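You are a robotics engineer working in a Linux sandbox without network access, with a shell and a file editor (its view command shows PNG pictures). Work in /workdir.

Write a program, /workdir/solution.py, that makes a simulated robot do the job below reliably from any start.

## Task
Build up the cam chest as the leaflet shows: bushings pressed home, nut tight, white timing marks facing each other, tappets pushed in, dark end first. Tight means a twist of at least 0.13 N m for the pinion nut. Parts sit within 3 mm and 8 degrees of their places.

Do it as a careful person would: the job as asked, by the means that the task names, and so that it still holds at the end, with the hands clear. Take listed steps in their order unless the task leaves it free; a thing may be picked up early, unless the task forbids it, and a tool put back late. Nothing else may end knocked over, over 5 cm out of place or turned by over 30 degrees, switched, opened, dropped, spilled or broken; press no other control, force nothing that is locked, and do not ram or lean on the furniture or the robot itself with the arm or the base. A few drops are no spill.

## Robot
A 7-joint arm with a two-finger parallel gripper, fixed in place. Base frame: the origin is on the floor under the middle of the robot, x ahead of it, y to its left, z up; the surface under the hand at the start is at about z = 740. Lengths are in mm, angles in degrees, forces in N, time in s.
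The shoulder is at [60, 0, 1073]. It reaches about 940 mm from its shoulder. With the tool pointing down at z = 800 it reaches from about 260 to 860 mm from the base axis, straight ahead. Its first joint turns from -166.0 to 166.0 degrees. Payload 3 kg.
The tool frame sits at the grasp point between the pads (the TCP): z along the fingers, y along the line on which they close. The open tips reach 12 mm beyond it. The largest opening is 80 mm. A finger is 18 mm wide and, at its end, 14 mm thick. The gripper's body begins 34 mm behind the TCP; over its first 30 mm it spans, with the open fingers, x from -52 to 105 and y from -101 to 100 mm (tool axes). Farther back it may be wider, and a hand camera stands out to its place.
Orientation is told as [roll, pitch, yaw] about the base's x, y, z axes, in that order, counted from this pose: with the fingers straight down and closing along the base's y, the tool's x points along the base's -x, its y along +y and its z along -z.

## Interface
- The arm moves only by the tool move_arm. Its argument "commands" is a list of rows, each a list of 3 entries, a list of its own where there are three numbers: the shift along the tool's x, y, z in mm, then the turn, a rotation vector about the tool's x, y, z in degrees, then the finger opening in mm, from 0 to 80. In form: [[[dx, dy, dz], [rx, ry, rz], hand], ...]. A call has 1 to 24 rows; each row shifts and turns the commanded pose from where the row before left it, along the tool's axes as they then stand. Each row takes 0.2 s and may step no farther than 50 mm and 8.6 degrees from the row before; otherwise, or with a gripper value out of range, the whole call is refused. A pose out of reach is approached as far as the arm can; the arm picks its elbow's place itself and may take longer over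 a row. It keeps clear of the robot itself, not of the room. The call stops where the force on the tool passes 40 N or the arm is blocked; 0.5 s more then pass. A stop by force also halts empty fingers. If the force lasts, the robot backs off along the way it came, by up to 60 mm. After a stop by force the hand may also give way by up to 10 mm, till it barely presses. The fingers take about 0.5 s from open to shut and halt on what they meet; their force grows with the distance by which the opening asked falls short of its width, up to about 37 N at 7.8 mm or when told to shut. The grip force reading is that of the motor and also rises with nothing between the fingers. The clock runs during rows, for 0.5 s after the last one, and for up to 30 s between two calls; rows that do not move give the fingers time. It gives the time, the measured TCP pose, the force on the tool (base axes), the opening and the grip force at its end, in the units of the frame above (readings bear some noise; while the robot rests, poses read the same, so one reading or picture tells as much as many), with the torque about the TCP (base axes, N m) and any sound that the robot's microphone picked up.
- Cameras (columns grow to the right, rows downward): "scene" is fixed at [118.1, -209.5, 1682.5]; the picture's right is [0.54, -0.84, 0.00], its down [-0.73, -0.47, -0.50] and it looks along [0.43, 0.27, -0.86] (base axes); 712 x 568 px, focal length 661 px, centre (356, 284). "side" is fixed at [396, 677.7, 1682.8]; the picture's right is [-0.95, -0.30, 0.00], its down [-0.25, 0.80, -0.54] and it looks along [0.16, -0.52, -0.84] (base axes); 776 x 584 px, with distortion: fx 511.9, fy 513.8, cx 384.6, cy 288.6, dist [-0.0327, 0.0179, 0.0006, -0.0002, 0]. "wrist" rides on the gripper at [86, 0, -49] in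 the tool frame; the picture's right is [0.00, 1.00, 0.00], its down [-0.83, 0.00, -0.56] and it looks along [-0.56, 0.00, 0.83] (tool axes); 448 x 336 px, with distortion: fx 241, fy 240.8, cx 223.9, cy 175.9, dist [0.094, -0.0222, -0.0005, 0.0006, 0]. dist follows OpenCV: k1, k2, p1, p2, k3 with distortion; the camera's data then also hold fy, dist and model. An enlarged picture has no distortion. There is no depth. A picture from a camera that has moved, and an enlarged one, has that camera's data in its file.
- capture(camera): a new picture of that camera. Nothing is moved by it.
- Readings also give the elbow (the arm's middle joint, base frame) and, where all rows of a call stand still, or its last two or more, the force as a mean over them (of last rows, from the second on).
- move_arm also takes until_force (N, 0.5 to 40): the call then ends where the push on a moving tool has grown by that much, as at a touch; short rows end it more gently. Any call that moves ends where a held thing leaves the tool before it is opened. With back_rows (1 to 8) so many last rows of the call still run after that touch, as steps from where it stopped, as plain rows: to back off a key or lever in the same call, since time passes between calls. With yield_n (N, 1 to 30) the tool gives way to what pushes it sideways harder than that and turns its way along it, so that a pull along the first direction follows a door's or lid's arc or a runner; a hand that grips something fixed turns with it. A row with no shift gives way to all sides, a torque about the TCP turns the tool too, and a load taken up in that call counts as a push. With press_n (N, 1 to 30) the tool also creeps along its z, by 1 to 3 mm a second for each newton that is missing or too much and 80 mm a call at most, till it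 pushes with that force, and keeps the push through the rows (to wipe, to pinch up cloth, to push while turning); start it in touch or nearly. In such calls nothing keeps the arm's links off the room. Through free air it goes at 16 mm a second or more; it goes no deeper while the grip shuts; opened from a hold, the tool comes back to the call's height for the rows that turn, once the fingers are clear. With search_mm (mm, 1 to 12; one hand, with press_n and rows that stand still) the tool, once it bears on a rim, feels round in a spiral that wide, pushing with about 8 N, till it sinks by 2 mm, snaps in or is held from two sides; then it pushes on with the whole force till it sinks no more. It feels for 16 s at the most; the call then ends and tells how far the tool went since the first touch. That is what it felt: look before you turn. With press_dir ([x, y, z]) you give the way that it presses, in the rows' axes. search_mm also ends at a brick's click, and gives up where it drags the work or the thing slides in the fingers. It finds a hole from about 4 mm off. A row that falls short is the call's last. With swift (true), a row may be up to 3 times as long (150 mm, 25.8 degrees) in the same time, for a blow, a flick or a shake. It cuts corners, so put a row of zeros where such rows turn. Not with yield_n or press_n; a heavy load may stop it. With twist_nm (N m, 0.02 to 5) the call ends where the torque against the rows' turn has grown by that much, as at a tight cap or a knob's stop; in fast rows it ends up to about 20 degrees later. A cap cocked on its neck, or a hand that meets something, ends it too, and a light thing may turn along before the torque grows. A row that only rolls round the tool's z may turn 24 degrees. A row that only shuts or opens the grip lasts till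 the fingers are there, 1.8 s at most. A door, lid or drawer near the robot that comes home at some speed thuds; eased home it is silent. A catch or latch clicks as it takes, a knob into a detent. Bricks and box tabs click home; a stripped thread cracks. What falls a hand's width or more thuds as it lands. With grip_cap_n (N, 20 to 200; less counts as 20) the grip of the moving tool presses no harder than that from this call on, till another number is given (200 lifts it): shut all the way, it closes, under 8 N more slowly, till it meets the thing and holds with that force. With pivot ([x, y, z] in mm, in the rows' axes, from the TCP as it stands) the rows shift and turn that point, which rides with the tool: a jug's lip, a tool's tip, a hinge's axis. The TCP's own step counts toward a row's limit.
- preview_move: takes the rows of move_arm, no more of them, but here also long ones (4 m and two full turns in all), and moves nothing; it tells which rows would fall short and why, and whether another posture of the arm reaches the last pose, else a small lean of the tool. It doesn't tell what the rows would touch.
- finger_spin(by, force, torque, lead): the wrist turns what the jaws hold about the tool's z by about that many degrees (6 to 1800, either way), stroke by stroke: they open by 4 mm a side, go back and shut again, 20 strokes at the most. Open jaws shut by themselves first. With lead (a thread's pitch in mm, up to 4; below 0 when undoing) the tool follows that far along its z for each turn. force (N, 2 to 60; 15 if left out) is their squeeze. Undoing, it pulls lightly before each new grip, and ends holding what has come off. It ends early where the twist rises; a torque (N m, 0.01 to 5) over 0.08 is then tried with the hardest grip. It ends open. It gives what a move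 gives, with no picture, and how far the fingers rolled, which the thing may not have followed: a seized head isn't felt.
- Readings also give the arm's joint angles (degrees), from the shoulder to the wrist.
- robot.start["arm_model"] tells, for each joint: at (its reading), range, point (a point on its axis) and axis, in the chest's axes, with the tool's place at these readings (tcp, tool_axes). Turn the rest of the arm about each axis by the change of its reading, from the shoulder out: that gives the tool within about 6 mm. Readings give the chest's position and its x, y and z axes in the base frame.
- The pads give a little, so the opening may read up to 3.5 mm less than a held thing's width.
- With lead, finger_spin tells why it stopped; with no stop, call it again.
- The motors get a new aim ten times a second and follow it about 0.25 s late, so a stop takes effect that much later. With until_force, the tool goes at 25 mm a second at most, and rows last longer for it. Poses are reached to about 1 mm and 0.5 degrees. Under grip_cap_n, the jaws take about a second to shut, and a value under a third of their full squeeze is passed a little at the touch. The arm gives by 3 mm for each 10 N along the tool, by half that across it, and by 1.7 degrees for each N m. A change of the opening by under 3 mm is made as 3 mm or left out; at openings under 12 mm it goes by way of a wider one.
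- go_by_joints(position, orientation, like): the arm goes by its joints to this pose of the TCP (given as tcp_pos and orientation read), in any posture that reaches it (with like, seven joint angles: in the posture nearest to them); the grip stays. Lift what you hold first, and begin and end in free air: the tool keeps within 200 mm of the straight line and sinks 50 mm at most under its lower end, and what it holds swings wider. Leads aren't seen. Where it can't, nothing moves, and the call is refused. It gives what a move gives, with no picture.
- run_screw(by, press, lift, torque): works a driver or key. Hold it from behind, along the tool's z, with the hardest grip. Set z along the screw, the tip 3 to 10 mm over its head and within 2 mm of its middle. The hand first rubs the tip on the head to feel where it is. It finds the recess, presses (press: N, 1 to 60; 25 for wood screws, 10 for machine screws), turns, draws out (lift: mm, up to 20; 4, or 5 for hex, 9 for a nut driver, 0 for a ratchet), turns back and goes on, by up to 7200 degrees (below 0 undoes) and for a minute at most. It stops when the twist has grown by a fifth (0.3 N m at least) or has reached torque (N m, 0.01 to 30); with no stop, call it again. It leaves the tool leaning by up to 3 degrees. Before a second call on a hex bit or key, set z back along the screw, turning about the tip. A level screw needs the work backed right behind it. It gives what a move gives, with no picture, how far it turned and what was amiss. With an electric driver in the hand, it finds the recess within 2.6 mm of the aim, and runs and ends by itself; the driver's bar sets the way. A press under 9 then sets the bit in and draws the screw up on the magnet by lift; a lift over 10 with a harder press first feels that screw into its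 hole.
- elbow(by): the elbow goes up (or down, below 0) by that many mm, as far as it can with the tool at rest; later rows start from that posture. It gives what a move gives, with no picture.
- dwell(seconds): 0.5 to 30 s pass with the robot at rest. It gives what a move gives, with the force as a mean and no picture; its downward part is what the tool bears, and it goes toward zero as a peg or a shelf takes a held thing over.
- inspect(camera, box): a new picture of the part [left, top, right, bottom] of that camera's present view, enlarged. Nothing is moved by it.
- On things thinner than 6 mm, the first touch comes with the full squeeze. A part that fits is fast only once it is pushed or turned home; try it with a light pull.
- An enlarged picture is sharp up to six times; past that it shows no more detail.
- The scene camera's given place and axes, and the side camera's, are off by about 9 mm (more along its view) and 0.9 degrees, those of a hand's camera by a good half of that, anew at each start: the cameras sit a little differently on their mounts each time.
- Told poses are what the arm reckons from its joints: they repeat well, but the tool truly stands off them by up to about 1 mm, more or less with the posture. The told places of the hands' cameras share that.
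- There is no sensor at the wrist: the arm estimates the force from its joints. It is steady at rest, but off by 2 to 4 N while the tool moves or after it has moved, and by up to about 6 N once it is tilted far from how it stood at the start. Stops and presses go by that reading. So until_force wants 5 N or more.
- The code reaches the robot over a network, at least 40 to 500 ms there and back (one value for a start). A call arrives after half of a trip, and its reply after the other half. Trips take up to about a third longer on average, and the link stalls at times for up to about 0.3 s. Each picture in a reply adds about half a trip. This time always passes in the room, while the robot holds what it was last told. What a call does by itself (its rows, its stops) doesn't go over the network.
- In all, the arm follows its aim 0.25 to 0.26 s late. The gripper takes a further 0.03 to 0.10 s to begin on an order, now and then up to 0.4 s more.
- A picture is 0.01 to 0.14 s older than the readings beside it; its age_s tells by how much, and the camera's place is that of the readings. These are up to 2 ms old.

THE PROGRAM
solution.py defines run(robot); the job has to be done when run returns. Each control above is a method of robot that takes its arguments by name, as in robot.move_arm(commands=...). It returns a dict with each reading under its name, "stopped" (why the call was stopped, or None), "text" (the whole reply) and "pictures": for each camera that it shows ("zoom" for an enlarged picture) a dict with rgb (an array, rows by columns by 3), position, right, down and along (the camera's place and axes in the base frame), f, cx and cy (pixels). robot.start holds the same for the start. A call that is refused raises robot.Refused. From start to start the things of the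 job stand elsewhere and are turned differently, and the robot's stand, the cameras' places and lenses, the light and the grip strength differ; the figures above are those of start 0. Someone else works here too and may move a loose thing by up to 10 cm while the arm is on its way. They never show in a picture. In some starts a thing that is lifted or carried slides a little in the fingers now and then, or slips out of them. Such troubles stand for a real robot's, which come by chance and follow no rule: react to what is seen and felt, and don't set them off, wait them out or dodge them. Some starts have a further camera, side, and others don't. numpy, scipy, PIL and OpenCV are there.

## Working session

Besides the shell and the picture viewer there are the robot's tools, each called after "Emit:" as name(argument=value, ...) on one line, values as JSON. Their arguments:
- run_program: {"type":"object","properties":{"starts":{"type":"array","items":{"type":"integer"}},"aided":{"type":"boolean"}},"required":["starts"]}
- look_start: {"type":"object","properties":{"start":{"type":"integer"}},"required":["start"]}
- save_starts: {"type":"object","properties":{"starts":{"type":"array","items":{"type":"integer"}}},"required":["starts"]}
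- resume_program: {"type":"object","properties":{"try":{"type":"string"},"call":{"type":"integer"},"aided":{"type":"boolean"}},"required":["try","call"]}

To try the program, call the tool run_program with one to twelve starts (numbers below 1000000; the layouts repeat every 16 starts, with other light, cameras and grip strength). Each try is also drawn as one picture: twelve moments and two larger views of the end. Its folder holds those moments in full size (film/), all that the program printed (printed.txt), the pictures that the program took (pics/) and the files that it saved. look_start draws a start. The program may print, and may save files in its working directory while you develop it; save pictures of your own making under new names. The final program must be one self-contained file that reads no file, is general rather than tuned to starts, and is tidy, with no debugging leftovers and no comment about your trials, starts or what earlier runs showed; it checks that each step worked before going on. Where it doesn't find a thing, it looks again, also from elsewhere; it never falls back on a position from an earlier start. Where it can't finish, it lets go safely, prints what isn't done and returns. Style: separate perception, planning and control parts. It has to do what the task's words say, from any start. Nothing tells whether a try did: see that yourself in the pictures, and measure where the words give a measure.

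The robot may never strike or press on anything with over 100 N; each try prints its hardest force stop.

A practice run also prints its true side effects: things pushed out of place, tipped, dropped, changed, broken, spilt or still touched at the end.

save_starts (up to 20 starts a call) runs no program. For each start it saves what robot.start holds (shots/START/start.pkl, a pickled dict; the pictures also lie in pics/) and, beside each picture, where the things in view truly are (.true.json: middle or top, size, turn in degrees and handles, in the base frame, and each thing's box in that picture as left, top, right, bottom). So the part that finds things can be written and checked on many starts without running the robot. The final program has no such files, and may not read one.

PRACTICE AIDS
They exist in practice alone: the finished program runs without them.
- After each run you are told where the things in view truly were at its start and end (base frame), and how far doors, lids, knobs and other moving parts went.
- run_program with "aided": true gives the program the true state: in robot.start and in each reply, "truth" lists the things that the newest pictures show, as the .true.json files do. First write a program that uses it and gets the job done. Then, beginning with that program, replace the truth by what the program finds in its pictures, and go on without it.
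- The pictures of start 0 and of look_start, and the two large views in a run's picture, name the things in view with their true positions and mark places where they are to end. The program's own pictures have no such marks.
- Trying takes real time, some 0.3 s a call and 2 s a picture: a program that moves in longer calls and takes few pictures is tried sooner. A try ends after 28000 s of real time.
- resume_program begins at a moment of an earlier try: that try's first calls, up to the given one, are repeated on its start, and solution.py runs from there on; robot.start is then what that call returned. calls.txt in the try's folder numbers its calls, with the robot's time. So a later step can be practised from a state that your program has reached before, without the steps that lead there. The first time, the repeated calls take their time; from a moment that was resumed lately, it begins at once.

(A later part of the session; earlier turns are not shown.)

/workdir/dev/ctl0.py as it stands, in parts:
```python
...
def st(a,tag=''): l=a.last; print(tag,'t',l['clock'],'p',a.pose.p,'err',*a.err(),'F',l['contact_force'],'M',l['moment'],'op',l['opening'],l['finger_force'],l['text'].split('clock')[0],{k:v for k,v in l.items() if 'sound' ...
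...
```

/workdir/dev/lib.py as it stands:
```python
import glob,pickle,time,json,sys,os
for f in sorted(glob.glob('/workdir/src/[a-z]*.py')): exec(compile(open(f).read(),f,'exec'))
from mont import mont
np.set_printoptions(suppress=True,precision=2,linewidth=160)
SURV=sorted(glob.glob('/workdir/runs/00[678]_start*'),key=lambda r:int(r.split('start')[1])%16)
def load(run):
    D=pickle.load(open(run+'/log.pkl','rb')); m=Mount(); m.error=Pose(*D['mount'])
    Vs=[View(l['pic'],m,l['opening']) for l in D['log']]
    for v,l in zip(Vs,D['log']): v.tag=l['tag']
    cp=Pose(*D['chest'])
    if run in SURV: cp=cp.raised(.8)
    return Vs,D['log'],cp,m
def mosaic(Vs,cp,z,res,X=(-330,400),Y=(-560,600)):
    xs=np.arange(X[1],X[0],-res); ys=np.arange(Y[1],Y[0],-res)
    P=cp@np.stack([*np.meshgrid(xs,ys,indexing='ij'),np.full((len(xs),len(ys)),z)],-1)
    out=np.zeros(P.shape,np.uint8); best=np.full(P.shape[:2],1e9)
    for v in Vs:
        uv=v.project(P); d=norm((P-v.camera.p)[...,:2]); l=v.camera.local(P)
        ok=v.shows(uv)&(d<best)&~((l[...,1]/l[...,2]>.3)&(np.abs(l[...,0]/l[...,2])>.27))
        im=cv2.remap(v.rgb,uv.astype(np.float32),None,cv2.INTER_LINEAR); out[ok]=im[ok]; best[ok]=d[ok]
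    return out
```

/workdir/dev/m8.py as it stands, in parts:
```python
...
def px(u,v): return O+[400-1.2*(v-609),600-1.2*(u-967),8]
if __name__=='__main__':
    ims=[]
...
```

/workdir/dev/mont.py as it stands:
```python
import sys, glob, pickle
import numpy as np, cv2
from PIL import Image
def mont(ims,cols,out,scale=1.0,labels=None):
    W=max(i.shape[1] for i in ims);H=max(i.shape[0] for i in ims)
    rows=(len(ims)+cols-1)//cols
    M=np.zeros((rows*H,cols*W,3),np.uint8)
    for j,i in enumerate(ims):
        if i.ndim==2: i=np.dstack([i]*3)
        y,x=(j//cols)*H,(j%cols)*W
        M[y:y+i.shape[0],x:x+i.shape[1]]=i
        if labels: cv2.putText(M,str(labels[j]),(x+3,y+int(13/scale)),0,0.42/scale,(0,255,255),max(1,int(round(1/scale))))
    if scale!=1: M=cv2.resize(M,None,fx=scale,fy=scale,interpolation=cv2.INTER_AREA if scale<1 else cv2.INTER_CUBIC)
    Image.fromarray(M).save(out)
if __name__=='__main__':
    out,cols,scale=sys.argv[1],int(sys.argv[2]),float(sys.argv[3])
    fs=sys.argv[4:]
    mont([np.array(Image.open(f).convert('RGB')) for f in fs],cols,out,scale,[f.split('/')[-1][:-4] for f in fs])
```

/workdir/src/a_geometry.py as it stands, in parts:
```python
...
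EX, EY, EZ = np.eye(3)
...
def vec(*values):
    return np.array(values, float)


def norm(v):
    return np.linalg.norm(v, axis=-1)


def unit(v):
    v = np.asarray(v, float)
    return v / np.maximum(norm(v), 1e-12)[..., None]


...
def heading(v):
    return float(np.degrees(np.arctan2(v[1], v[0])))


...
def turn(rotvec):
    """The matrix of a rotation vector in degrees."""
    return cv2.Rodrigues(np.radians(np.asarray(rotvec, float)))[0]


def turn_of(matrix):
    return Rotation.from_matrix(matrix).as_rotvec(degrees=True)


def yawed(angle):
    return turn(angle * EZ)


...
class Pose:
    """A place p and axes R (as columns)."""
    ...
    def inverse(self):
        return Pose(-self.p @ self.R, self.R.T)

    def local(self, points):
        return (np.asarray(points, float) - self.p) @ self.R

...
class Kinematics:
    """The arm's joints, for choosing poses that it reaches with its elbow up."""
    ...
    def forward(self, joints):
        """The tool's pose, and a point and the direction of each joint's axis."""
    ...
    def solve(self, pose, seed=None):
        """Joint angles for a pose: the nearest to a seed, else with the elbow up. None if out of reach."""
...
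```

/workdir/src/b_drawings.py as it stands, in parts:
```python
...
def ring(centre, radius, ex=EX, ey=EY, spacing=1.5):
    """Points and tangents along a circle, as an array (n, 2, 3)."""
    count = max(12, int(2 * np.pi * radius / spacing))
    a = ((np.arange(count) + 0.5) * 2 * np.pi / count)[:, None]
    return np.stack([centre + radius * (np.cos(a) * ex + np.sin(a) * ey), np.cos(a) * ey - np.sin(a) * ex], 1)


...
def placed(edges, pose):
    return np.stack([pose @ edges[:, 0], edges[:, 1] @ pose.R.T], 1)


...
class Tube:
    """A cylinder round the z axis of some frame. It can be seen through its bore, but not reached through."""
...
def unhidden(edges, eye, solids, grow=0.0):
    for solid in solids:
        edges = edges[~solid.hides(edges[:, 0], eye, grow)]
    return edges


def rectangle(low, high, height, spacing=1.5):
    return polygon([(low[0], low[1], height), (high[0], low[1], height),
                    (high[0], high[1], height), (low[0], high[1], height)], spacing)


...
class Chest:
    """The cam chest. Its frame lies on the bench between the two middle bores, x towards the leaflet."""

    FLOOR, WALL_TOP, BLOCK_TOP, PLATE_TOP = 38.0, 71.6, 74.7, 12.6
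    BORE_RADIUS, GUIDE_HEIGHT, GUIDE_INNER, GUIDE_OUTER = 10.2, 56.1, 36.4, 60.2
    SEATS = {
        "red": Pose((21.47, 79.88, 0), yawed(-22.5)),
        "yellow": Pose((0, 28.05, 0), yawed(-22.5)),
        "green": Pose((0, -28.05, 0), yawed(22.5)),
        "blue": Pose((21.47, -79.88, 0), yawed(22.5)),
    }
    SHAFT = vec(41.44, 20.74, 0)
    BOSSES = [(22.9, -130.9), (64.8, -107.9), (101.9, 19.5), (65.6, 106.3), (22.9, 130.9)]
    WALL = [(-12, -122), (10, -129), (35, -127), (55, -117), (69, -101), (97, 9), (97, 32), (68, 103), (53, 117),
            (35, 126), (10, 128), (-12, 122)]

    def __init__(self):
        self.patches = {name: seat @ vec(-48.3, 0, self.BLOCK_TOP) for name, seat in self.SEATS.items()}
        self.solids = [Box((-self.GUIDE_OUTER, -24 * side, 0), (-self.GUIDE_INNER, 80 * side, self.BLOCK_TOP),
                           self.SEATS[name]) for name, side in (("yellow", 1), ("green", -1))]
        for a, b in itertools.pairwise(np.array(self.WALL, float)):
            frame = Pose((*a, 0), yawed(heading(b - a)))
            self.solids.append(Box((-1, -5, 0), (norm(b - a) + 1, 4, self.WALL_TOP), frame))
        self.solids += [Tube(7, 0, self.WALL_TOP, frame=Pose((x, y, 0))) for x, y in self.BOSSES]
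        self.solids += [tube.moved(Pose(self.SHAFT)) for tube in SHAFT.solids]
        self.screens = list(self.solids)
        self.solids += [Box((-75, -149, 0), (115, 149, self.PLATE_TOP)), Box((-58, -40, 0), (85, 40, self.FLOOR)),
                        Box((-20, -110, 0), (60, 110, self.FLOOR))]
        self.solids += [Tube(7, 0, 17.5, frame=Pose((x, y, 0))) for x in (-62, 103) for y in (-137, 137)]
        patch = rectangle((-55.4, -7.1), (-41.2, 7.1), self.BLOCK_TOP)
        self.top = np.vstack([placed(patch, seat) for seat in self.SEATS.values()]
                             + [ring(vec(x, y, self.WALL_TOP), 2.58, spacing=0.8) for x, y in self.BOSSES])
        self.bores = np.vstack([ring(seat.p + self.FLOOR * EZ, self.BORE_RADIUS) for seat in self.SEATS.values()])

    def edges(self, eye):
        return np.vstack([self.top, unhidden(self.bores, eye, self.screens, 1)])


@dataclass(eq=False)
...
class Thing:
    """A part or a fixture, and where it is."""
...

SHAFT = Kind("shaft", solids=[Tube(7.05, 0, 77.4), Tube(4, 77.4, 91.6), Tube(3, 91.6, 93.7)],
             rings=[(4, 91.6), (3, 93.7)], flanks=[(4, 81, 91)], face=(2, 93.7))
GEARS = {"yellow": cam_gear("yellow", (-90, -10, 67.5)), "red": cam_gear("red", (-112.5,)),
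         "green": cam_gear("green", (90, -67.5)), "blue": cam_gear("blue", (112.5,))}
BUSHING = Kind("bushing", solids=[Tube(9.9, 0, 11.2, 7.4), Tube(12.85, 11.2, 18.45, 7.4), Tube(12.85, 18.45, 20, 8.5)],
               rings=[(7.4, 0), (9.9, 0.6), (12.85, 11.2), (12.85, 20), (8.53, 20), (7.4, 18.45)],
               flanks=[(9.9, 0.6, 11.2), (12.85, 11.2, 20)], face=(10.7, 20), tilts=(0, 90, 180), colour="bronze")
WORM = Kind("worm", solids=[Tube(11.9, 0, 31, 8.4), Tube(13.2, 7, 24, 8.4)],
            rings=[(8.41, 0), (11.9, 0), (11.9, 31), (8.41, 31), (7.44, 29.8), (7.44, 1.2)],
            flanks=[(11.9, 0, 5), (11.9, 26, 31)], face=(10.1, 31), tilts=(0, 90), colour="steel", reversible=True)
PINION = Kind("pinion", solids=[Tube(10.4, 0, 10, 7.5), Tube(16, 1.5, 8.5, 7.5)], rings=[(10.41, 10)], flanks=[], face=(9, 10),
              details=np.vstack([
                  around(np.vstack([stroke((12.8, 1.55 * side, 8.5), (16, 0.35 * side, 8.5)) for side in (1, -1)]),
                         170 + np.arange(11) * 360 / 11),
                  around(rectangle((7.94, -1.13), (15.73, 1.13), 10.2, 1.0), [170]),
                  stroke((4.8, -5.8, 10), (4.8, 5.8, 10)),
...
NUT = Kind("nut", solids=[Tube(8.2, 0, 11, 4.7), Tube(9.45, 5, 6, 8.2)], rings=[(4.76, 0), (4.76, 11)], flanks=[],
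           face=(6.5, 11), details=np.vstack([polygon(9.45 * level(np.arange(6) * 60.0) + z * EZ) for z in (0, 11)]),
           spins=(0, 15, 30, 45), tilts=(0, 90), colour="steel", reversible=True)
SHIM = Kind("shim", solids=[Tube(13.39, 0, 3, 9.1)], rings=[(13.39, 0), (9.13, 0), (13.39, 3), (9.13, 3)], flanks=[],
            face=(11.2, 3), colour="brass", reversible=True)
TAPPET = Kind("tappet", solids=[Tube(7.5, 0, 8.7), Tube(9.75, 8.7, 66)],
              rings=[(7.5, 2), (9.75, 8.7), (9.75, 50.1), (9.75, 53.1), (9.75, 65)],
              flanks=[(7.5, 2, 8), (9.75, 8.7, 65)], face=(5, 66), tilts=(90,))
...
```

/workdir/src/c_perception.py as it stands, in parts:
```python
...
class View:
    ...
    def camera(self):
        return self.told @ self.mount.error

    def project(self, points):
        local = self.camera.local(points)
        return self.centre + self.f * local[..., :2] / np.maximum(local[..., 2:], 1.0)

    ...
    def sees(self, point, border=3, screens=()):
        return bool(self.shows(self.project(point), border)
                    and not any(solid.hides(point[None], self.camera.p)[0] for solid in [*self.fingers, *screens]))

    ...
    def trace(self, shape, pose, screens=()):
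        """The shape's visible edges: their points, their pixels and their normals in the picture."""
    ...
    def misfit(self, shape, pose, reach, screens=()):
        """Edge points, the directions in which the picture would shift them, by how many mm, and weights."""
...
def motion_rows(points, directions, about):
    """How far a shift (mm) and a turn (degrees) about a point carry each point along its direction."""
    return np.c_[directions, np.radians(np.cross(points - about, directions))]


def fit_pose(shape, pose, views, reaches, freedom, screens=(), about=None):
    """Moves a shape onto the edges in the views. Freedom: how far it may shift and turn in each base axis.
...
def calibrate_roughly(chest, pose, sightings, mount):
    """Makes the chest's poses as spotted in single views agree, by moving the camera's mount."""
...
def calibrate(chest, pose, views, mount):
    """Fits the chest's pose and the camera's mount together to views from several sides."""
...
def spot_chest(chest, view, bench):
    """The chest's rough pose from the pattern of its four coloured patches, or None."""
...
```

```bash
cd /workdir/dev && cat >> lib.py <<'E'
def overlay(v,things,k=1,crop=None,col=(0,255,255)):
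    im=cv2.resize(v.rgb,None,fx=k,fy=k,interpolation=cv2.INTER_CUBIC)
    for t in things:
        for u,w in ((v.trace(t.kind,t.pose)[1]+.5)*k-.5).round().astype(int): im[w,u]=col
    if crop:
        c=((v.project(things[0].middle)+.5)*k).astype(int); im=cv2.getRectSubPix(im,(crop,crop),(float(c[0])+.5,float(c[1])+.5))
    return im
KINDS={k.name:k for k in [*GEARS.values(),BUSHING,WORM,PINION,NUT,SHIM,TAPPET]}
E
cat > t7.py <<'E'
from lib import *
ims=[]
for k in (4,1,14,9):
    Vs,L,cp,m=load(SURV[k]); S=[v for v in Vs if v.tag=='survey']; out=pickle.load(open(f'/tmp/det{k}.pkl','rb'))
    print(k,m.error.p,turn_of(m.error.R),'noise',np.median([np.median(np.abs(cv2.Laplacian(v.smooth,-1))) for v in S]))
    for nm in ('bushing','shim'):
        o=[o for o in out if o[0]==nm][0]; t=Thing(KINDS[nm],Pose(o[3],o[4])); near=[v for v in S if v.sees(t.middle,20)]
        R=[fit_pose(t.kind,t.pose,[v],(1,.7,.4,.4),(2,2,0,0,0,0)) for v in near]
        print('  ',nm,round(o[5],2),[((q.p-t.pose.p)[:2].round(1).tolist(),round(s,2)) for q,s in R])
        ims+=[overlay(v,[t],4,240) for v in (near*3)[:3]]
mont(ims,6,'../pics/t.png')
E
timeout 100 python3 t7.py
```

```text
4 [ 0.03  0.26 -4.6 ] [-0.25 -0.54  1.17] noise 0.68242186
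   bushing 0.35 [([-1.1, 0.9], 0.58), ([0.1, -0.0], 0.66), ([0.2, 0.0], 0.67), ([0.6, -0.9], 0.23)]
   shim 0.44 [([-0.4, -0.2], 0.33), ([-0.7, -1.1], 0.52), ([1.4, -0.8], 0.72), ([0.1, 0.1], 0.88), ([-0.6, 1.3], 0.64)]
1 [-2.42  1.94 -6.38] [-0.23  0.58 -0.14] noise 0.50313616
   bushing 0.38 [([-1.6, -0.9], 0.55), ([-0.5, -0.5], 0.53), ([0.4, -0.6], 0.58), ([0.1, 1.2], 0.52), ([-0.6, 1.3], 0.49), ([-0.7, 1.3], 0.53)]
   shim 0.43 [([-0.4, -0.6], 0.4), ([0.6, 0.2], 0.49), ([-0.1, 0.2], 0.58), ([-0.9, -0.1], 0.36)]
14 [-3.49  1.21 -5.88] [-0.21  0.48 -0.52] noise 1.3885899
   bushing 0.45 [([-1.4, -0.1], 0.61), ([0.2, 0.1], 0.65), ([0.8, -0.4], 0.65), ([0.0, 0.1], 0.59)]
   shim 0.5 [([0.7, -1.0], 0.7), ([0.6, 0.2], 0.61), ([-0.2, 0.2], 0.61), ([-0.2, 0.2], 0.63), ([-0.9, 0.8], 0.38), ([-1.4, 0.2], 0.75), ([0.3, -0.1], 0.9)]
9 [-3.53  2.88 -3.31] [-0.17  0.15 -0.38] noise 0.8077431
   bushing 0.57 [([0.6, 0.7], 0.64), ([0.1, 0.1], 0.64), ([-0.2, 0.0], 0.65), ([-0.0, 0.1], 0.65), ([-0.0, -0.5], 0.67)]
   shim 0.68 [([-0.3, -0.4], 0.61), ([-0.2, -0.2], 0.64), ([-0.0, 0.1], 0.69), ([0.2, 0.3], 0.87), ([0.1, -0.1], 0.9), ([-0.3, 0.2], 0.72)]
```

View /workdir/pics/t.png

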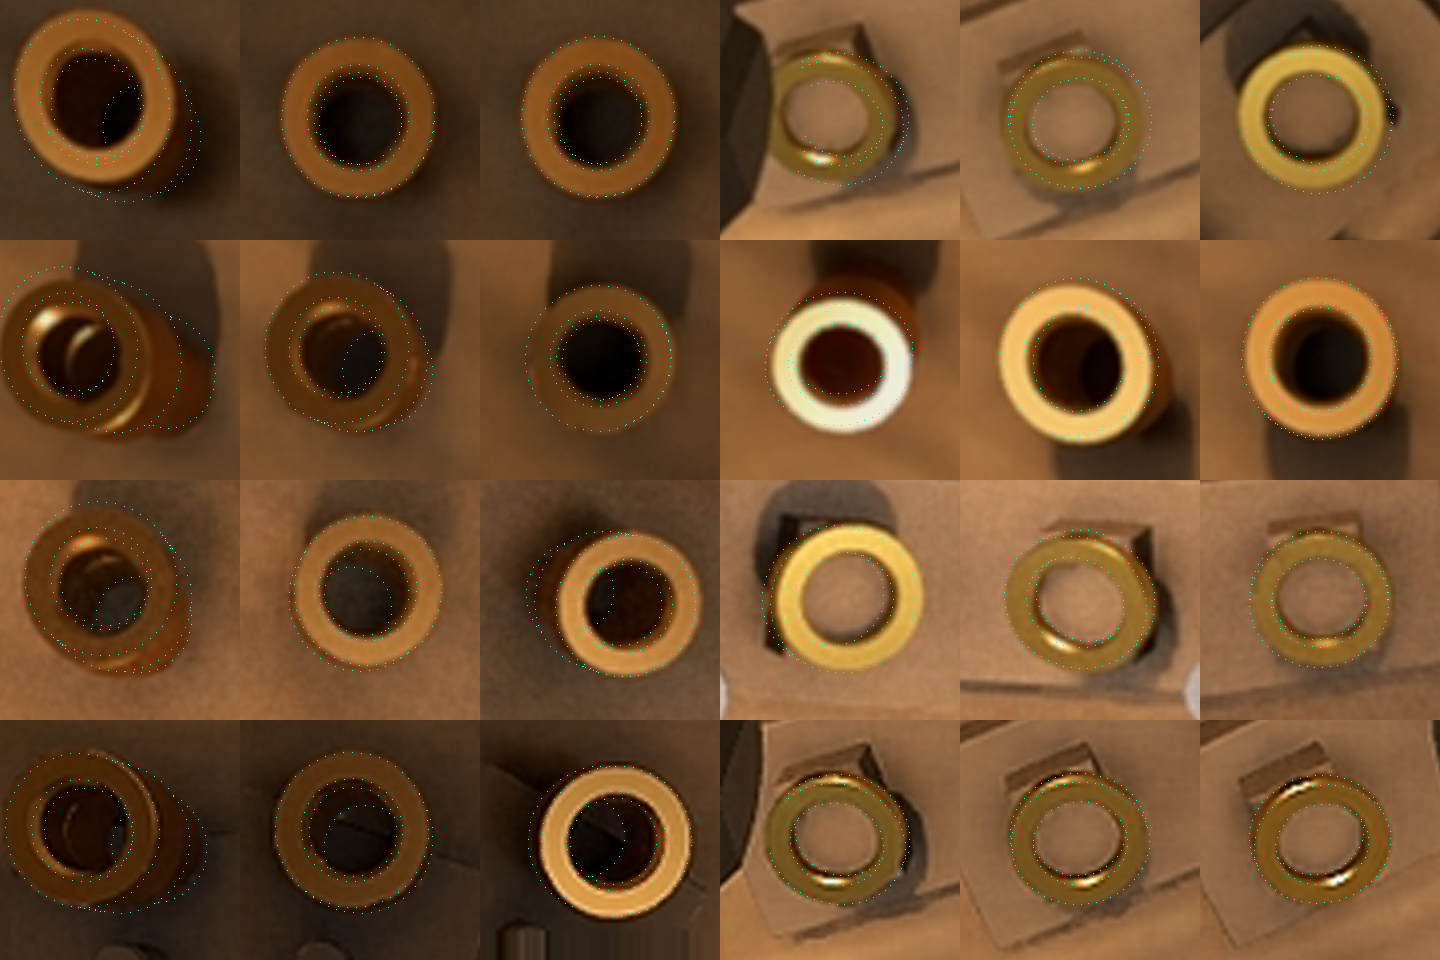

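```bash
cd /workdir/dev && cat > t8.py <<'E'
from lib import *
cv2.setNumThreads(1)
class Sh:
    def __init__(s,e): s.e=e
    def edges(s,eye): return s.e
def observations(k):
    Vs,L,cp,m=load(SURV[k]); out=pickle.load(open(f'/tmp/det{k}.pkl','rb')); ch=Chest(); T=[]
    for o in out:
        if o[1]==0 and o[5]>.26 and o[6]>(.35 if 'gear' in o[0] else .6) and o[0] in('bushing','nut','red cam gear','blue cam gear','green cam gear','yellow cam gear','shim') and all(norm(o[3]-t[1].p)>20 for t in T):
            if o[0]=='shim' and not -400<o[2][1]<-100: continue
            T.append((KINDS[o[0]],Pose(o[3],o[4]),KINDS[o[0]].face[1]*EZ))
    T+=[(Sh(placed(rectangle((-55.4,-7.1),(-41.2,7.1),74.7),s)),cp,ch.patches[n]) for n,s in ch.SEATS.items()]+[(Sh(ring(vec(x,y,71.6),2.58,spacing=.5)),cp,vec(x,y,71.6)) for x,y in ch.BOSSES]
    obs=[]
    for j,(sh,p,a) in enumerate(T):
        for i,v in enumerate(Vs):
            if v.tag in('survey','cal') and v.sees(p@a,25):
                q,s=fit_pose(sh,p,[v],(2,1.5,1,.7,.4,.4),(3,3,0,0,0,0))
                if s>.5 and len(v.trace(sh,q)[0])>.8*len(sh.edges(q.local(v.camera.p))): obs.append((i,j,*v.project(q@a)))
    return Vs,L,m,np.array([p@a for sh,p,a in T]),np.array(obs)
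if __name__=='__main__':
  for k in map(int,sys.argv[1:]):
    Vs,L,m,P,obs=observations(k); K=Kinematics(pickle.load(open(f'../shots/{SURV[k].split("start")[1]}/start.pkl','rb')))
    I,J,uv=obs[:,0].astype(int),obs[:,1].astype(int),obs[:,2:]; st={}; ST=np.array([st.setdefault(tuple(L[i]['q']),len(st)) for i in I])
    r=[];A=dict(pts=[],mount=[],joint=[],f=[],shift=[],rot=[])
    for i,j,u,s in zip(I,J,uv,ST):
        v=Vs[i]; c=v.camera; l=c.local(P[j]); r.append((u-v.project(P[j]))*l[2]/v.f); D=np.c_[np.eye(2),-l[:2]/l[2]]; W=D@c.R.T
        a=np.zeros((2,3*len(P))); a[:,3*j:3*j+3]=W; A['pts'].append(a); A['mount'].append(-motion_rows(l[None],D,0))
        _,pp,ax=K.forward(L[i]['q']); A['joint'].append(-W@np.radians(np.cross(ax,P[j]-pp)).T[:,1:6]); A['f'].append(l[:2,None]/100)
        a=np.zeros((2,3*len(st))); a[:,3*s:3*s+3]=-W; A['shift'].append(a)
        a=np.zeros((2,3*len(st))); a[:,3*s:3*s+3]=-motion_rows(P[j][None],W,c.p)[:,3:]; A['rot'].append(a)
    r=np.concatenate(r); A={k:np.vstack(a) for k,a in A.items()}; print(k,len(obs),len(st),'raw',r.std().round(2))
    for keys in (['mount'],['mount','f'],['mount','joint'],['mount','joint','f'],['mount','shift'],['mount','shift','rot']):
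        M=np.hstack([A[x] for x in keys+['pts']]); w=np.ones(len(r))
        for it in range(6): x=np.linalg.solve(M.T*w@M+1e-3*np.eye(M.shape[1]),M.T*w@r); e=r-M@x; w=1/(1+(e/(3*np.median(np.abs(e))))**2)
        print('   ',keys,(1.48*np.median(np.abs(e))).round(3),x[:12 if 'joint' in keys else 7])
E
export OMP_NUM_THREADS=1 OPENBLAS_NUM_THREADS=1; timeout 200 python3 t8.py 4 1 14 9
```

```text
4 83 19 raw 0.86
    ['mount'] 0.084 [-0.86 -0.1   1.87 -0.03  0.18 -0.55  0.74]
    ['mount', 'f'] 0.087 [-0.84 -0.1   1.53 -0.03  0.18 -0.55  0.14]
    ['mount', 'joint'] 0.075 [-1.01  0.06  1.6  -0.02  0.24 -0.47 -0.03 -0.11 -0.02 -0.05  0.06 -0.39]
    ['mount', 'joint', 'f'] 0.077 [-1.04  0.03  1.28 -0.03  0.24 -0.47 -0.02 -0.1  -0.03 -0.06  0.07  0.14]
    ['mount', 'shift'] 0.014 [-1.15  0.6   0.44  0.06  0.25 -0.5   0.15]
    ['mount', 'shift', 'rot'] 0.003 [-0.91  0.14  0.47 -0.02  0.21 -0.45  0.76]
1 97 19 raw 0.85
    ['mount'] 0.114 [ 1.27 -0.13  1.6  -0.05 -0.3   0.41  0.6 ]
    ['mount', 'f'] 0.103 [ 1.25 -0.08  2.1  -0.04 -0.29  0.41 -0.22]
    ['mount', 'joint'] 0.093 [ 1.24 -0.03  1.42 -0.06 -0.31  0.36  0.14  0.12 -0.13  0.04  0.07 -0.63]
    ['mount', 'joint', 'f'] 0.09 [ 1.25 -0.04  1.77 -0.06 -0.31  0.36  0.13  0.12 -0.12  0.04  0.05 -0.14]
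    ['mount', 'shift'] 0.019 [ 1.43 -0.15  0.82 -0.08 -0.33  0.38 -0.32]
    ['mount', 'shift', 'rot'] 0.004 [ 1.34 -0.01  0.87 -0.05 -0.3   0.39 -0.74]
14 90 20 raw 0.71
    ['mount'] 0.149 [ 0.39  0.09  1.3  -0.01 -0.08  0.34  0.13]
    ['mount', 'f'] 0.139 [ 0.39  0.05  0.61 -0.02 -0.08  0.35  0.29]
    ['mount', 'joint'] 0.107 [ 0.32 -0.01  1.44 -0.06 -0.08  0.33 -0.16  0.08  0.09  0.01  0.11 -0.91]
    ['mount', 'joint', 'f'] 0.109 [ 0.33 -0.01  0.53 -0.07 -0.08  0.33 -0.14  0.07  0.07  0.01  0.12  0.35]
    ['mount', 'shift'] 0.016 [ 0.22  0.46  0.62  0.01 -0.07  0.26 -0.2 ]
    ['mount', 'shift', 'rot'] 0.004 [ 0.18  0.2   0.42 -0.01 -0.06  0.31 -0.01]
9 98 19 raw 0.51
    ['mount'] 0.106 [-0.24  0.48  1.37  0.05  0.05 -0.14 -0.2 ]
    ['mount', 'f'] 0.11 [-0.24  0.5   1.51  0.05  0.05 -0.14 -0.06]
    ['mount', 'joint'] 0.098 [-0.32  0.64  1.27  0.08  0.09 -0.08 -0.06  0.16  0.01 -0.07 -0.01 -0.28]
    ['mount', 'joint', 'f'] 0.085 [-0.31  0.64  1.81  0.09  0.09 -0.08 -0.08  0.16  0.04 -0.07 -0.05 -0.23]
    ['mount', 'shift'] 0.02 [-0.35  1.02  0.52  0.12  0.08 -0.12  0.06]
    ['mount', 'shift', 'rot'] 0.004 [-0.4   1.09  0.35  0.13  0.08 -0.14 -0.22]
```

```bash
cd /workdir/dev && cat > t9.py <<'E'
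from t8 import *
res={}
for k in map(int,sys.argv[1:]):
    Vs,L,m,P,obs=observations(k); I,J,uv=obs[:,0].astype(int),obs[:,1].astype(int),obs[:,2:]
    for it in range(8):
        r=[];M=[]
        for i,j,u in zip(I,J,uv):
            v=Vs[i]; c=v.camera; l=c.local(P[j]); r.append((u-v.project(P[j]))*l[2]/v.f); D=np.c_[np.eye(2),-l[:2]/l[2]]
            a=np.zeros((2,3*len(P))); a[:,3*j:3*j+3]=D@c.R.T; M.append(np.c_[-motion_rows(l[None],D,0),a])
        r=np.concatenate(r); M=np.vstack(M); w=1/(1+(r/(3*np.median(np.abs(r))))**2); x=np.linalg.solve(M.T*w@M+1e-4*np.eye(M.shape[1]),M.T*w@r)
        m.error=m.error@Pose(x[:3],turn(x[3:6])); P+=x[6:].reshape(-1,3)
    Q=P[-9:]; R=yawed(heading(Q[0]-Q[3]+Q[8]-Q[4])-90); ch=Chest(); o=Q[:4].mean(0)-R@np.mean(list(ch.patches.values()),0); cp=Pose([*o[:2],740],R)
    vs=[v for v in Vs if v.tag in('survey','cal')]; B=[]
    for s in ch.SEATS.values():
        class Bo:
            def edges(self,eye): return unhidden(ring(s.p+39*EZ,10.2,spacing=.7),eye,ch.screens,2)
        q,_=fit_pose(Bo(),cp,vs,(1,.7,.5,.3,.3),(3,3,3,0,0,0)); B.append(cp.local(q@(s.p+39*EZ)))
    q,_=fit_pose(SHAFT,cp@Pose(ch.SHAFT),vs,(1,.7,.5,.3,.3),(3,3,3,0,0,0)); B.append(cp.local(q@(93.7*EZ)))
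    res[k]=dict(mount=(m.error.p,m.error.R),chest=(cp.p,cp.R),pts=np.vstack([cp.local(Q),B])); z=P[:-9,2]
    print(k,cp.p,round(cp.yaw,2),'patch z',Q[:4,2].mean().round(2),'gear',np.median(z[abs(z-790)<3]).round(2),'bush',np.median(z[abs(z-760.6)<1.2]).round(2),m.error.p,turn_of(m.error.R))
pickle.dump(res,open(f'/tmp/ba{sys.argv[1]}.pkl','wb'))
E
export OMP_NUM_THREADS=1 OPENBLAS_NUM_THREADS=1; timeout 400 python3 t9.py 0 1 2 3 4 5 6 7 > /tmp/a.txt 2>&1 & timeout 400 python3 t9.py 8 9 10 11 12 13 14 15 > /tmp/b.txt 2>&1; wait; cat /tmp/a.txt /tmp/b.txt; python3 - <<'E'
import pickle,numpy as np
r={**pickle.load(open('/tmp/ba0.pkl','rb')),**pickle.load(open('/tmp/ba8.pkl','rb'))}; pickle.dump(r,open('ba.pkl','wb'))
A=np.array([x['pts'] for x in r.values()]); print(np.c_[np.median(A,0),A.std(0)].round(2).tolist())
E
```

```text
numpy/_core/fromnumeric.py:3860: RuntimeWarning: Mean of empty slice.
  return _methods._mean(a, axis=axis, dtype=dtype,
numpy/_core/_methods.py:144: RuntimeWarning: invalid value encountered in scalar divide
  ret = ret.dtype.type(ret / rcount)
0 [580.4   69.68 740.  ] 0.2 patch z 814.56 gear 789.42 bush 759.63 [-0.69 -3.13 -6.77] [ 0.16 -0.06 -0.02]
1 [580.28  20.14 740.  ] 0.29 patch z 815.14 gear 790.01 bush 759.95 [-1.15  1.81 -4.79] [-0.28  0.29  0.27]
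2 [580.19  69.77 740.  ] 0.31 patch z 814.98 gear 790.14 bush 759.8 [-1.88  2.38  0.34] [ 0.61  0.65 -0.08]
3 [580.31  19.26 740.  ] 0.15 patch z 815.05 gear 790.22 bush 759.66 [-2.12  4.14 -1.61] [-0.1   0.21 -0.39]
4 [ 389.89 -431.53  740.  ] -44.91 patch z 814.31 gear 788.88 bush nan [-0.84  0.09 -2.67] [-0.29 -0.37  0.62]
5 [ 580.69 -129.74  740.  ] 0.22 patch z 814.86 gear 790.02 bush 759.89 [-2.33  1.69  7.38] [ 0.16 -0.15  0.07]
6 [ 353.13 -466.13  740.  ] -44.77 patch z 814.99 gear 790.41 bush 759.88 [ 1.47  3.35 -2.09] [0.26 0.28 0.07]
7 [580.12  69.76 740.  ] -0.05 patch z 815.12 gear 790.06 bush 760.33 [ 0.03 -0.37 10.28] [ 0.13  0.64 -0.26]
numpy/_core/fromnumeric.py:3860: RuntimeWarning: Mean of empty slice.
  return _methods._mean(a, axis=axis, dtype=dtype,
numpy/_core/_methods.py:144: RuntimeWarning: invalid value encountered in scalar divide
  ret = ret.dtype.type(ret / rcount)
8 [580.01 -29.71 740.  ] 0.05 patch z 814.67 gear 789.53 bush 759.69 [5.05 0.85 1.1 ] [-0.64  0.29  0.01]
9 [ 580.36 -129.51  740.  ] 0.17 patch z 814.92 gear 789.79 bush 759.82 [-3.76  3.31 -1.89] [-0.12  0.2  -0.52]
10 [580.64 -28.94 740.  ] 0.38 patch z 814.49 gear 789.24 bush nan [ 0.37  4.57 -6.61] [0.45 0.15 0.17]
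11 [580.24  20.15 740.  ] 0.24 patch z 814.97 gear 790.29 bush 759.95 [-0.97  1.57  5.29] [0.06 0.26 0.04]
12 [579.88 -80.13 740.  ] 0.25 patch z 815.15 gear 790.15 bush 759.71 [ 1.37  5.36 -8.03] [-0.33  0.02  0.09]
13 [579.85 -30.45 740.  ] 0.13 patch z 814.88 gear 789.62 bush 759.72 [2.56 3.4  1.54] [ 0.25 -0.17 -0.52]
14 [580.81  71.21 740.  ] 0.43 patch z 814.65 gear 789.16 bush 759.67 [-3.1   1.27 -4.56] [-0.23  0.41 -0.18]
15 [580.37 -29.68 740.  ] 0.17 patch z 815.31 gear 790.2 bush 760.03 [ 1.83 -4.69 -1.1 ] [-0.    0.25  0.55]
[[-22.83, 97.65, 74.96, 0.18, 0.05, 0.26], [-44.35, 46.25, 75.03, 0.09, 0.03, 0.28], [-44.75, -46.18, 74.89, 0.08, 0.03, 0.28], [-23.63, -97.71, 74.84, 0.18, 0.04, 0.28], [22.25, -131.09, 71.53, 0.45, 0.09, 0.32], [65.47, -107.49, 71.21, 0.38, 0.28, 0.29], [103.12, 19.91, 66.72, 0.18, 0.32, 1.77], [66.65, 105.9, 71.8, 0.22, 0.21, 0.27], [21.43, 130.49, 71.18, 0.48, 0.22, 0.37], [21.38, 79.06, 38.38, 0.22, 0.12, 0.24], [-0.26, 27.69, 38.33, 0.2, 0.11, 0.27], [-0.43, -27.98, 38.32, 0.16, 0.1, 0.27], [20.72, -79.5, 38.3, 0.16, 0.13, 0.27], [41.32, 20.19, 94.31, 0.07, 0.14, 0.25]]
```

```bash
cd /workdir/dev && cat > t10.py <<'E'
from t8 import *
BA=pickle.load(open('ba.pkl','rb')); ch=Chest(); A=[]
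class Oc:
    def __init__(s,e): s.e=e
    def edges(s,eye): return unhidden(s.e,eye,ch.screens,1.5)
def fitring(c,r,vs,cp,ex=EX,ey=EY,cls=Sh):
    c=np.array(c,float)
    for reach in (1,.7,.5,.3,.3,.2):
        sh=cls(ring(c,r,ex,ey,spacing=.6)); P,D,g,w=map(np.concatenate,zip(*(v.misfit(sh,cp,reach) for v in vs)))
        M=np.c_[D@cp.R,(unit(P-cp@c)*D).sum(1)]; x=np.linalg.solve(M.T*w@M+1e-3*np.eye(4),M.T*w@g); c+=x[:3]; r+=x[3]
    return [*c,r]
for k in (1,3,5,7,9,11,12,13,15):
    Vs,L,cp,m=load(SURV[k]); m.error=Pose(*BA[k]['mount']); cp=Pose((580,round(cp.p[1],-1),740)); vs=[v for v in Vs if v.tag in('survey','cal')]; B=[]
    def near(c): return [v for v in vs if v.sees(cp@np.array(c,float),10)]
    for n,s in ch.SEATS.items():
        q,_=fit_pose(Sh(placed(rectangle((-55.3,-7),(-41.3,7),75),s)),cp,near(ch.patches[n]),(1,.7,.5,.3,.3),(3,3,3,0,0,0)); B.append([*cp.local(q@(s@vec(-48.3,0,75))),0])
    B+=[fitring((x,y,71.8),2.55,near((x,y,72)),cp) for x,y in ch.BOSSES]
    B+=[fitring(s.p+38.3*EZ,10.15,near(s.p+38*EZ),cp,cls=Oc) for s in ch.SEATS.values()]
    B+=[fitring((41.4,20.5,94),3,near((41,20,94)),cp)]
    for s in ch.SEATS.values():
        c=s@vec(-60,0,56.2); o=fitring(c,11.3,[v for v in near(c) if unit((cp@s).local(v.camera.p)-[-60,0,56])[0]<-.25] or near(c),cp,s.R[:,1],EZ); B.append([*s.local(o[:3]),o[3]])
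    A.append(B)
    if k==11: v=vs[2]; ims=[cv2.resize(v.rgb,None,fx=1.6,fy=1.6,interpolation=cv2.INTER_CUBIC) for v in (vs[4],vs[9])]; mont(ims,2,'../pics/t.png')
A=np.array(A); print(np.c_[np.median(A,0),A.std(0)])
E
OMP_NUM_THREADS=1 timeout 300 python3 t10.py
```

```text
[[ -22.96   97.55   75.08    0.      0.23    0.38    0.11    0.  ]
 [ -44.24   46.15   75.17    0.      0.24    0.35    0.16    0.  ]
 [ -44.29  -46.33   75.01    0.      0.25    0.35    0.19    0.  ]
 [ -22.98  -97.67   75.11    0.      0.26    0.36    0.21    0.  ]
 [  23.18 -130.61   71.72    2.63    0.61    0.34    0.51    0.33]
 [  65.64 -107.16   71.55    2.47    0.28    0.3     0.31    0.12]
 [ 102.94   19.85   71.99    2.44    0.24    0.46    0.21    0.09]
 [  66.27  106.17   71.78    2.44    0.19    0.4     0.27    0.06]
 [  22.07  130.48   71.31    2.23    0.82    0.26    0.63    0.37]
 [  21.45   79.21   38.39   10.28    0.3     0.43    0.19    0.1 ]
 [   0.04   27.71   38.3    10.43    0.26    0.39    0.19    0.09]
 [  -0.07  -27.97   38.37   10.34    0.29    0.38    0.15    0.07]
 [  21.25  -79.39   38.43   10.29    0.3     0.4     0.22    0.09]
 [  41.38   20.51   94.39    2.94    0.27    0.38    0.15    0.03]
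 [ -59.66   -0.82   56.39   11.17    0.19    0.42    0.08    0.06]
 [ -59.73   -0.11   56.4    11.17    1.04    0.82    2.6     0.09]
 [ -59.64    0.24   56.31   11.28    0.36    0.24    0.76    0.08]
 [ -59.89    0.58   56.34   11.25    0.29    0.32    0.67    0.03]]
```

View /workdir/pics/t.png

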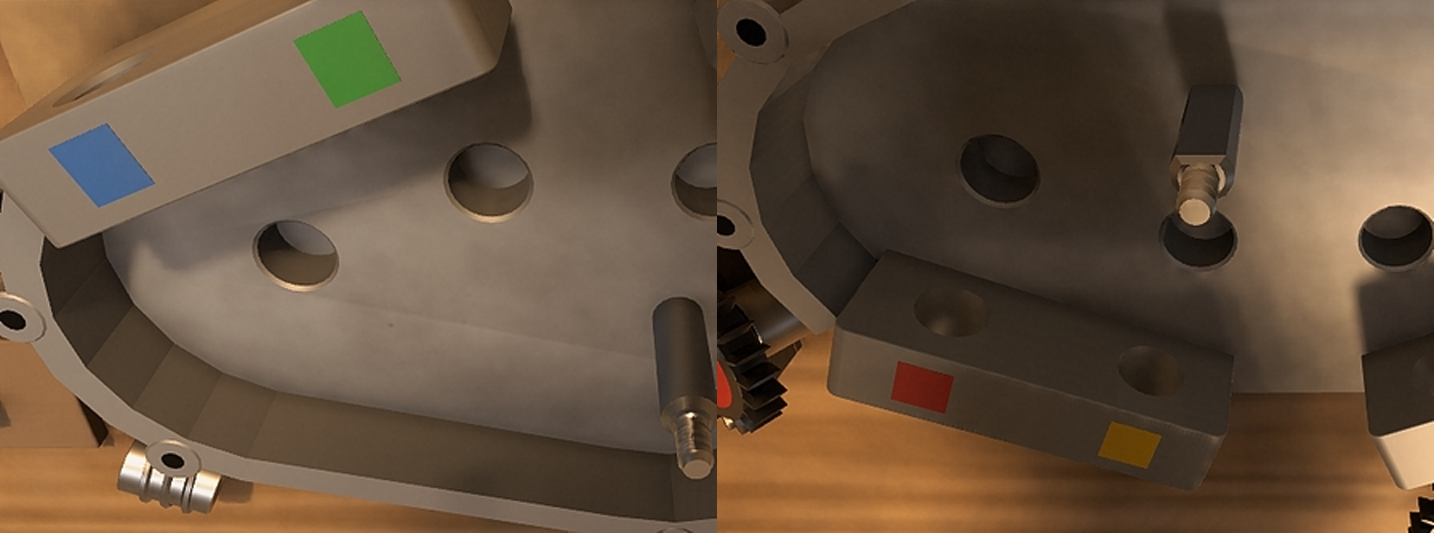

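```bash
cd /workdir/dev && python3 - <<'E'
s=open('t10.py').read()
a=s.index("    for n,s in ch.SEATS.items():"); b=s.index("    A.append(B)")
s=s[:a]+'''    o=np.mean([fit_pose(Sh(placed(rectangle((-55,-7),(-41,7),75.05),s)),cp,near(ch.patches[n]),(1,.7,.5,.3,.3),(3,3,3,0,0,0))[0].p for n,s in ch.SEATS.items()],0); cp=Pose(o)
    for x,y in [(23.2,-130.8),(65.9,-107.1),(102.95,20),(66.3,106.2),(21.5,130.6)]:
        c=vec(x,y,71.8); q,_=fit_pose(Sh(np.vstack([ring(c,2.45,spacing=.4),ring(c,7)])),cp,near(c),(1.5,1,1,1,.7,.5,.3,.3),(3,3,3,0,0,0)); B.append(fitring(cp.local(q@c),2.45,near(c),cp))
    B.append(fitring(B[-1][:3],7,near(c),cp))
    for s in ch.SEATS.values(): B+=[fitring(s.p+39.8*EZ,11.2,[v for v in near(s.p+38*EZ) if v.tag=='cal'],cp,cls=Oc,rs=(.3,.2,.2,.2))]
    B+=[fitring(s.p+38.3*EZ,10.1,[v for v in near(s.p+38*EZ) if v.tag=='cal'],cp,cls=Oc,rs=(.3,.2,.2,.2))]
'''+s[b:]
s=s.replace("cls=Sh):","cls=Sh,rs=(1,.7,.5,.3,.3,.2)):").replace("for reach in (1,.7,.5,.3,.3,.2):","for reach in rs:").replace("if k==11","if 0")
open('t10.py','w').write(s)
s=open('../src/b_drawings.py').read()
s=s.replace("21.47, 79.88","21.32, 79.31").replace("21.47, -79.88","21.32, -79.31").replace("28.05","27.85").replace("vec(41.44, 20.74, 0)","vec(41.36, 20.57, 0)").replace("-48.3","-48").replace("(-55.4, -7.1), (-41.2, 7.1)","(-55, -7), (-41, 7)").replace("38.0, 71.6, 74.7, 12.6","40.0, 71.8, 75.05, 12.6").replace("10.2, 56.1, 36.4, 60.2","10.2, 56.3, 36.0, 60.0")
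open('../src/b_drawings.py','w').write(s)
E
OMP_NUM_THREADS=1 timeout 300 python3 t10.py
```

```text
[[  24.3  -130.47   72.43    2.08    0.4     0.34    0.81    0.31]
 [  65.87 -106.47   71.68    2.48    0.23    0.21    0.26    0.05]
 [ 102.93   19.93   72.08    2.43    0.15    0.17    0.68    0.12]
 [  66.4   106.37   71.89    2.44    0.22    0.17    0.29    0.08]
 [  20.97  130.41   71.26    2.24    0.21    0.22    0.29    0.07]
 [  21.03  130.69   70.66    6.94    0.19    0.38    0.7     0.24]
 [  21.38   79.26   39.96   10.87    0.05    0.08    0.18    0.06]
 [   0.09   27.77   39.82   10.83    0.08    0.05    0.12    0.08]
 [   0.01  -27.72   40.04   10.79    0.07    0.06    0.13    0.08]
 [  21.27  -79.22   39.92   10.81    0.08    0.09    0.08    0.08]
 [  21.21  -79.33   38.49   10.22    0.07    0.13    0.16    0.08]]
```

```bash
cd /workdir/dev && python3 - <<'E'
s=open('../src/b_drawings.py').read()
s=s.replace("[(22.9, -130.9), (64.8, -107.9), (101.9, 19.5), (65.6, 106.3), (22.9, 130.9)]","[(22.6, -130.5), (66.0, -106.45), (102.93, 19.93), (66.3, 106.4), (22.6, 130.5)]")
s=s.replace("2.58, spacing=0.8) for x, y in self.BOSSES])","2.45, spacing=0.5) for x, y in self.BOSSES[1:-1]])")
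s=s.replace('''        self.bores = np.vstack([ring(seat.p + self.FLOOR * EZ, self.BORE_RADIUS) for seat in self.SEATS.values()])

    def edges(self, eye):
        return np.vstack([self.top, unhidden(self.bores, eye, self.screens, 1)])
''','''
    def edges(self, eye):
        return np.vstack([self.top, ring(self.SHAFT + SHAFT.length * EZ, 2.95, spacing=0.5)])
''')
s=s.replace('''solids=[Tube(7.05, 0, 77.4), Tube(4, 77.4, 91.6), Tube(3, 91.6, 93.7)],
             rings=[(4, 91.6), (3, 93.7)], flanks=[(4, 81, 91)], face=(2, 93.7))''','''solids=[Tube(7, 0, 78.5), Tube(4, 78.5, 92.3), Tube(2.95, 92.3, 94.4)],
             rings=[(4, 92.3), (2.95, 94.4)], flanks=[(4, 82, 92)], face=(2, 94.4))''')
open('../src/b_drawings.py','w').write(s)
E
cat > t11.py <<'E'
from lib import *
BA=pickle.load(open('ba.pkl','rb')); ch=Chest(); out={}
for k in range(16):
    Vs,L,cp,m=load(SURV[k]); m.error=Pose(); W=[v for v in Vs if v.tag=='wide']; pose=spot_chest(ch,[v for v in Vs if v.tag=='find'][-1],740)
    S=[(v,spot_chest(ch,v,740)) for v in W]; pose=calibrate_roughly(ch,pose,[x for x in S if x[1]],m); T=Pose(*BA[k]['mount']).inverse()
    def d(): e=T@m.error; return np.r_[e.p,turn_of(e.R)]
    pose,s=calibrate(ch,pose,[v for v in Vs if v.tag=='cal'],m); d1=d()
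    pose,s2=calibrate(ch,pose,[v for v in Vs if v.tag in('cal','survey')],m); print(k,sum(x[1] is not None for x in S),d1,round(s,2),d(),round(s2,2),pose.p,round(pose.yaw,2)); out[k]=dict(mount=(m.error.p,m.error.R),chest=(pose.p,pose.R))
pickle.dump(out,open('cal.pkl','wb'))
E
OMP_NUM_THREADS=1 timeout 300 python3 t11.py
```

```text
0 5 [ 0.18 -0.24  0.16 -0.01 -0.05 -0.01] 0.7 [ 0.14 -0.09  0.02 -0.01 -0.03 -0.03] 0.65 [580.22  69.53 739.42] -0.02
1 5 [-0.68 -0.13 -0.   -0.03  0.16 -0.32] 0.69 [-0.07 -0.6   0.51 -0.12  0.02  0.04] 0.64 [580.09  19.93 739.89] -0.02
2 6 [-0.16  0.08  0.15  0.01  0.05 -0.1 ] 0.72 [ 0.28  0.09  0.03 -0.   -0.05  0.01] 0.68 [580.01  69.56 740.1 ] -0.03
3 6 [-0.56 -0.2   0.04 -0.02  0.14 -0.27] 0.74 [ 0.22 -0.15  0.04 -0.03 -0.05  0.  ] 0.68 [580.09  19.15 739.95] -0.07
4 6 [ 1.14 -0.22  0.15 -0.04 -0.25  0.58] 0.71 [ 0.07  0.12 -0.1   0.01 -0.    0.02] 0.66 [ 389.82 -431.4   739.45] -44.94Traceback (most recent call last):
  File "/workdir/dev/t11.py", line 5, in <module>
    S=[(v,spot_chest(ch,v,740)) for v in W]; pose=calibrate_roughly(ch,pose,[x for x in S if x[1]],m); T=Pose(*BA[k]['mount']).inverse()
                                                  ~~~~~~~~~~~~~~~~~^^^^^^^^^^^^^^^^^^^^^^^^^^^^^^^^^^
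  File "/workdir/src/c_perception.py", line 173, in calibrate_roughly
    return unpack(least_squares(misses, np.zeros(10), loss="soft_l1").x)
                  ~~~~~~~~~~~~~^^^^^^^^^^^^^^^^^^^^^^^^^^^^^^^^^^^^^^
    return func(*args, **kwargs)
    vector_fun = VectorFunction(
        fun_wrapped,
    ...<6 lines>...
        workers=workers
    )
    self._update_fun()
    ~~~~~~~~~~~~~~~~^^
    self.f = self.fun_wrapped(xp_copy(self.x))
             ~~~~~~~~~~~~~~~~^^^^^^^^^^^^^^^^^
    return np.atleast_1d(self.fun(x))
                         ~~~~~~~~^^^
    return self.f(x, *self.args, **self.kwargs)
           ~~~~~~^^^^^^^^^^^^^^^^^^^^^^^^^^^^^^
  File "/workdir/src/c_perception.py", line 169, in misses
    points = unpack(x) @ marks
             ~~~~~~^^^
  File "/workdir/src/c_perception.py", line 166, in unpack
    return Pose(pose.p + x[:3], yawed(x[3]) @ pose.R)
                ^^^^^^
AttributeError: 'NoneType' object has no attribute 'p'
```

```bash
cd /workdir/dev && cat > t12.py <<'E'
from lib import *
import lib
ch=Chest(); f=lib.fit_pose
def g(*a,**k):
    r=f(*a,**k); print(round(r[1],2),end=' '); return r
lib.fit_pose=g
for k in range(16):
    Vs,L,cp,m=load(SURV[k]); m.error=Pose(); print(k,end=': ')
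    for v in Vs:
        if v.tag in('find','wide'):
            if spot_chest(ch,v,740) is None: print('X',end=' ')
    print()
E
OMP_NUM_THREADS=1 timeout 300 python3 t12.py
```

```text
0: 0.47 0.47 0.47 0.56 0.47 0.38 X 0.59 
1: 0.51 0.36 X 0.42 0.55 0.46 0.51 0.63 
2: 0.52 0.54 0.48 0.59 0.47 0.43 0.62 
3: 0.56 0.42 0.45 0.57 0.5 0.57 0.66 
4: 0.49 0.49 0.43 0.56 0.47 0.45 0.62 
5: 0.38 X 0.48 0.42 0.55 0.46 0.46 
6: 0.51 0.51 0.5 0.57 0.49 0.54 
7: 0.53 0.46 0.51 0.55 0.46 0.36 X 0.61 
8: 0.45 0.35 X 0.39 X 0.51 0.47 X 0.55 
9: 0.47 0.5 0.46 0.59 0.52 0.55 
10: 0.47 0.52 0.43 0.58 0.47 X 0.6 
11: 0.56 0.5 0.49 0.59 0.48 0.53 0.67 
12: 0.49 0.39 X 0.45 0.55 0.17 X 0.38 X 0.64 
13: 0.43 0.46 0.44 0.51 0.45 0.48 0.51 
14: 0.54 0.39 X 0.48 0.54 0.4 0.47 0.64 
15: 0.5 0.47 0.47 0.54 0.46 0.35 X 0.6 
```

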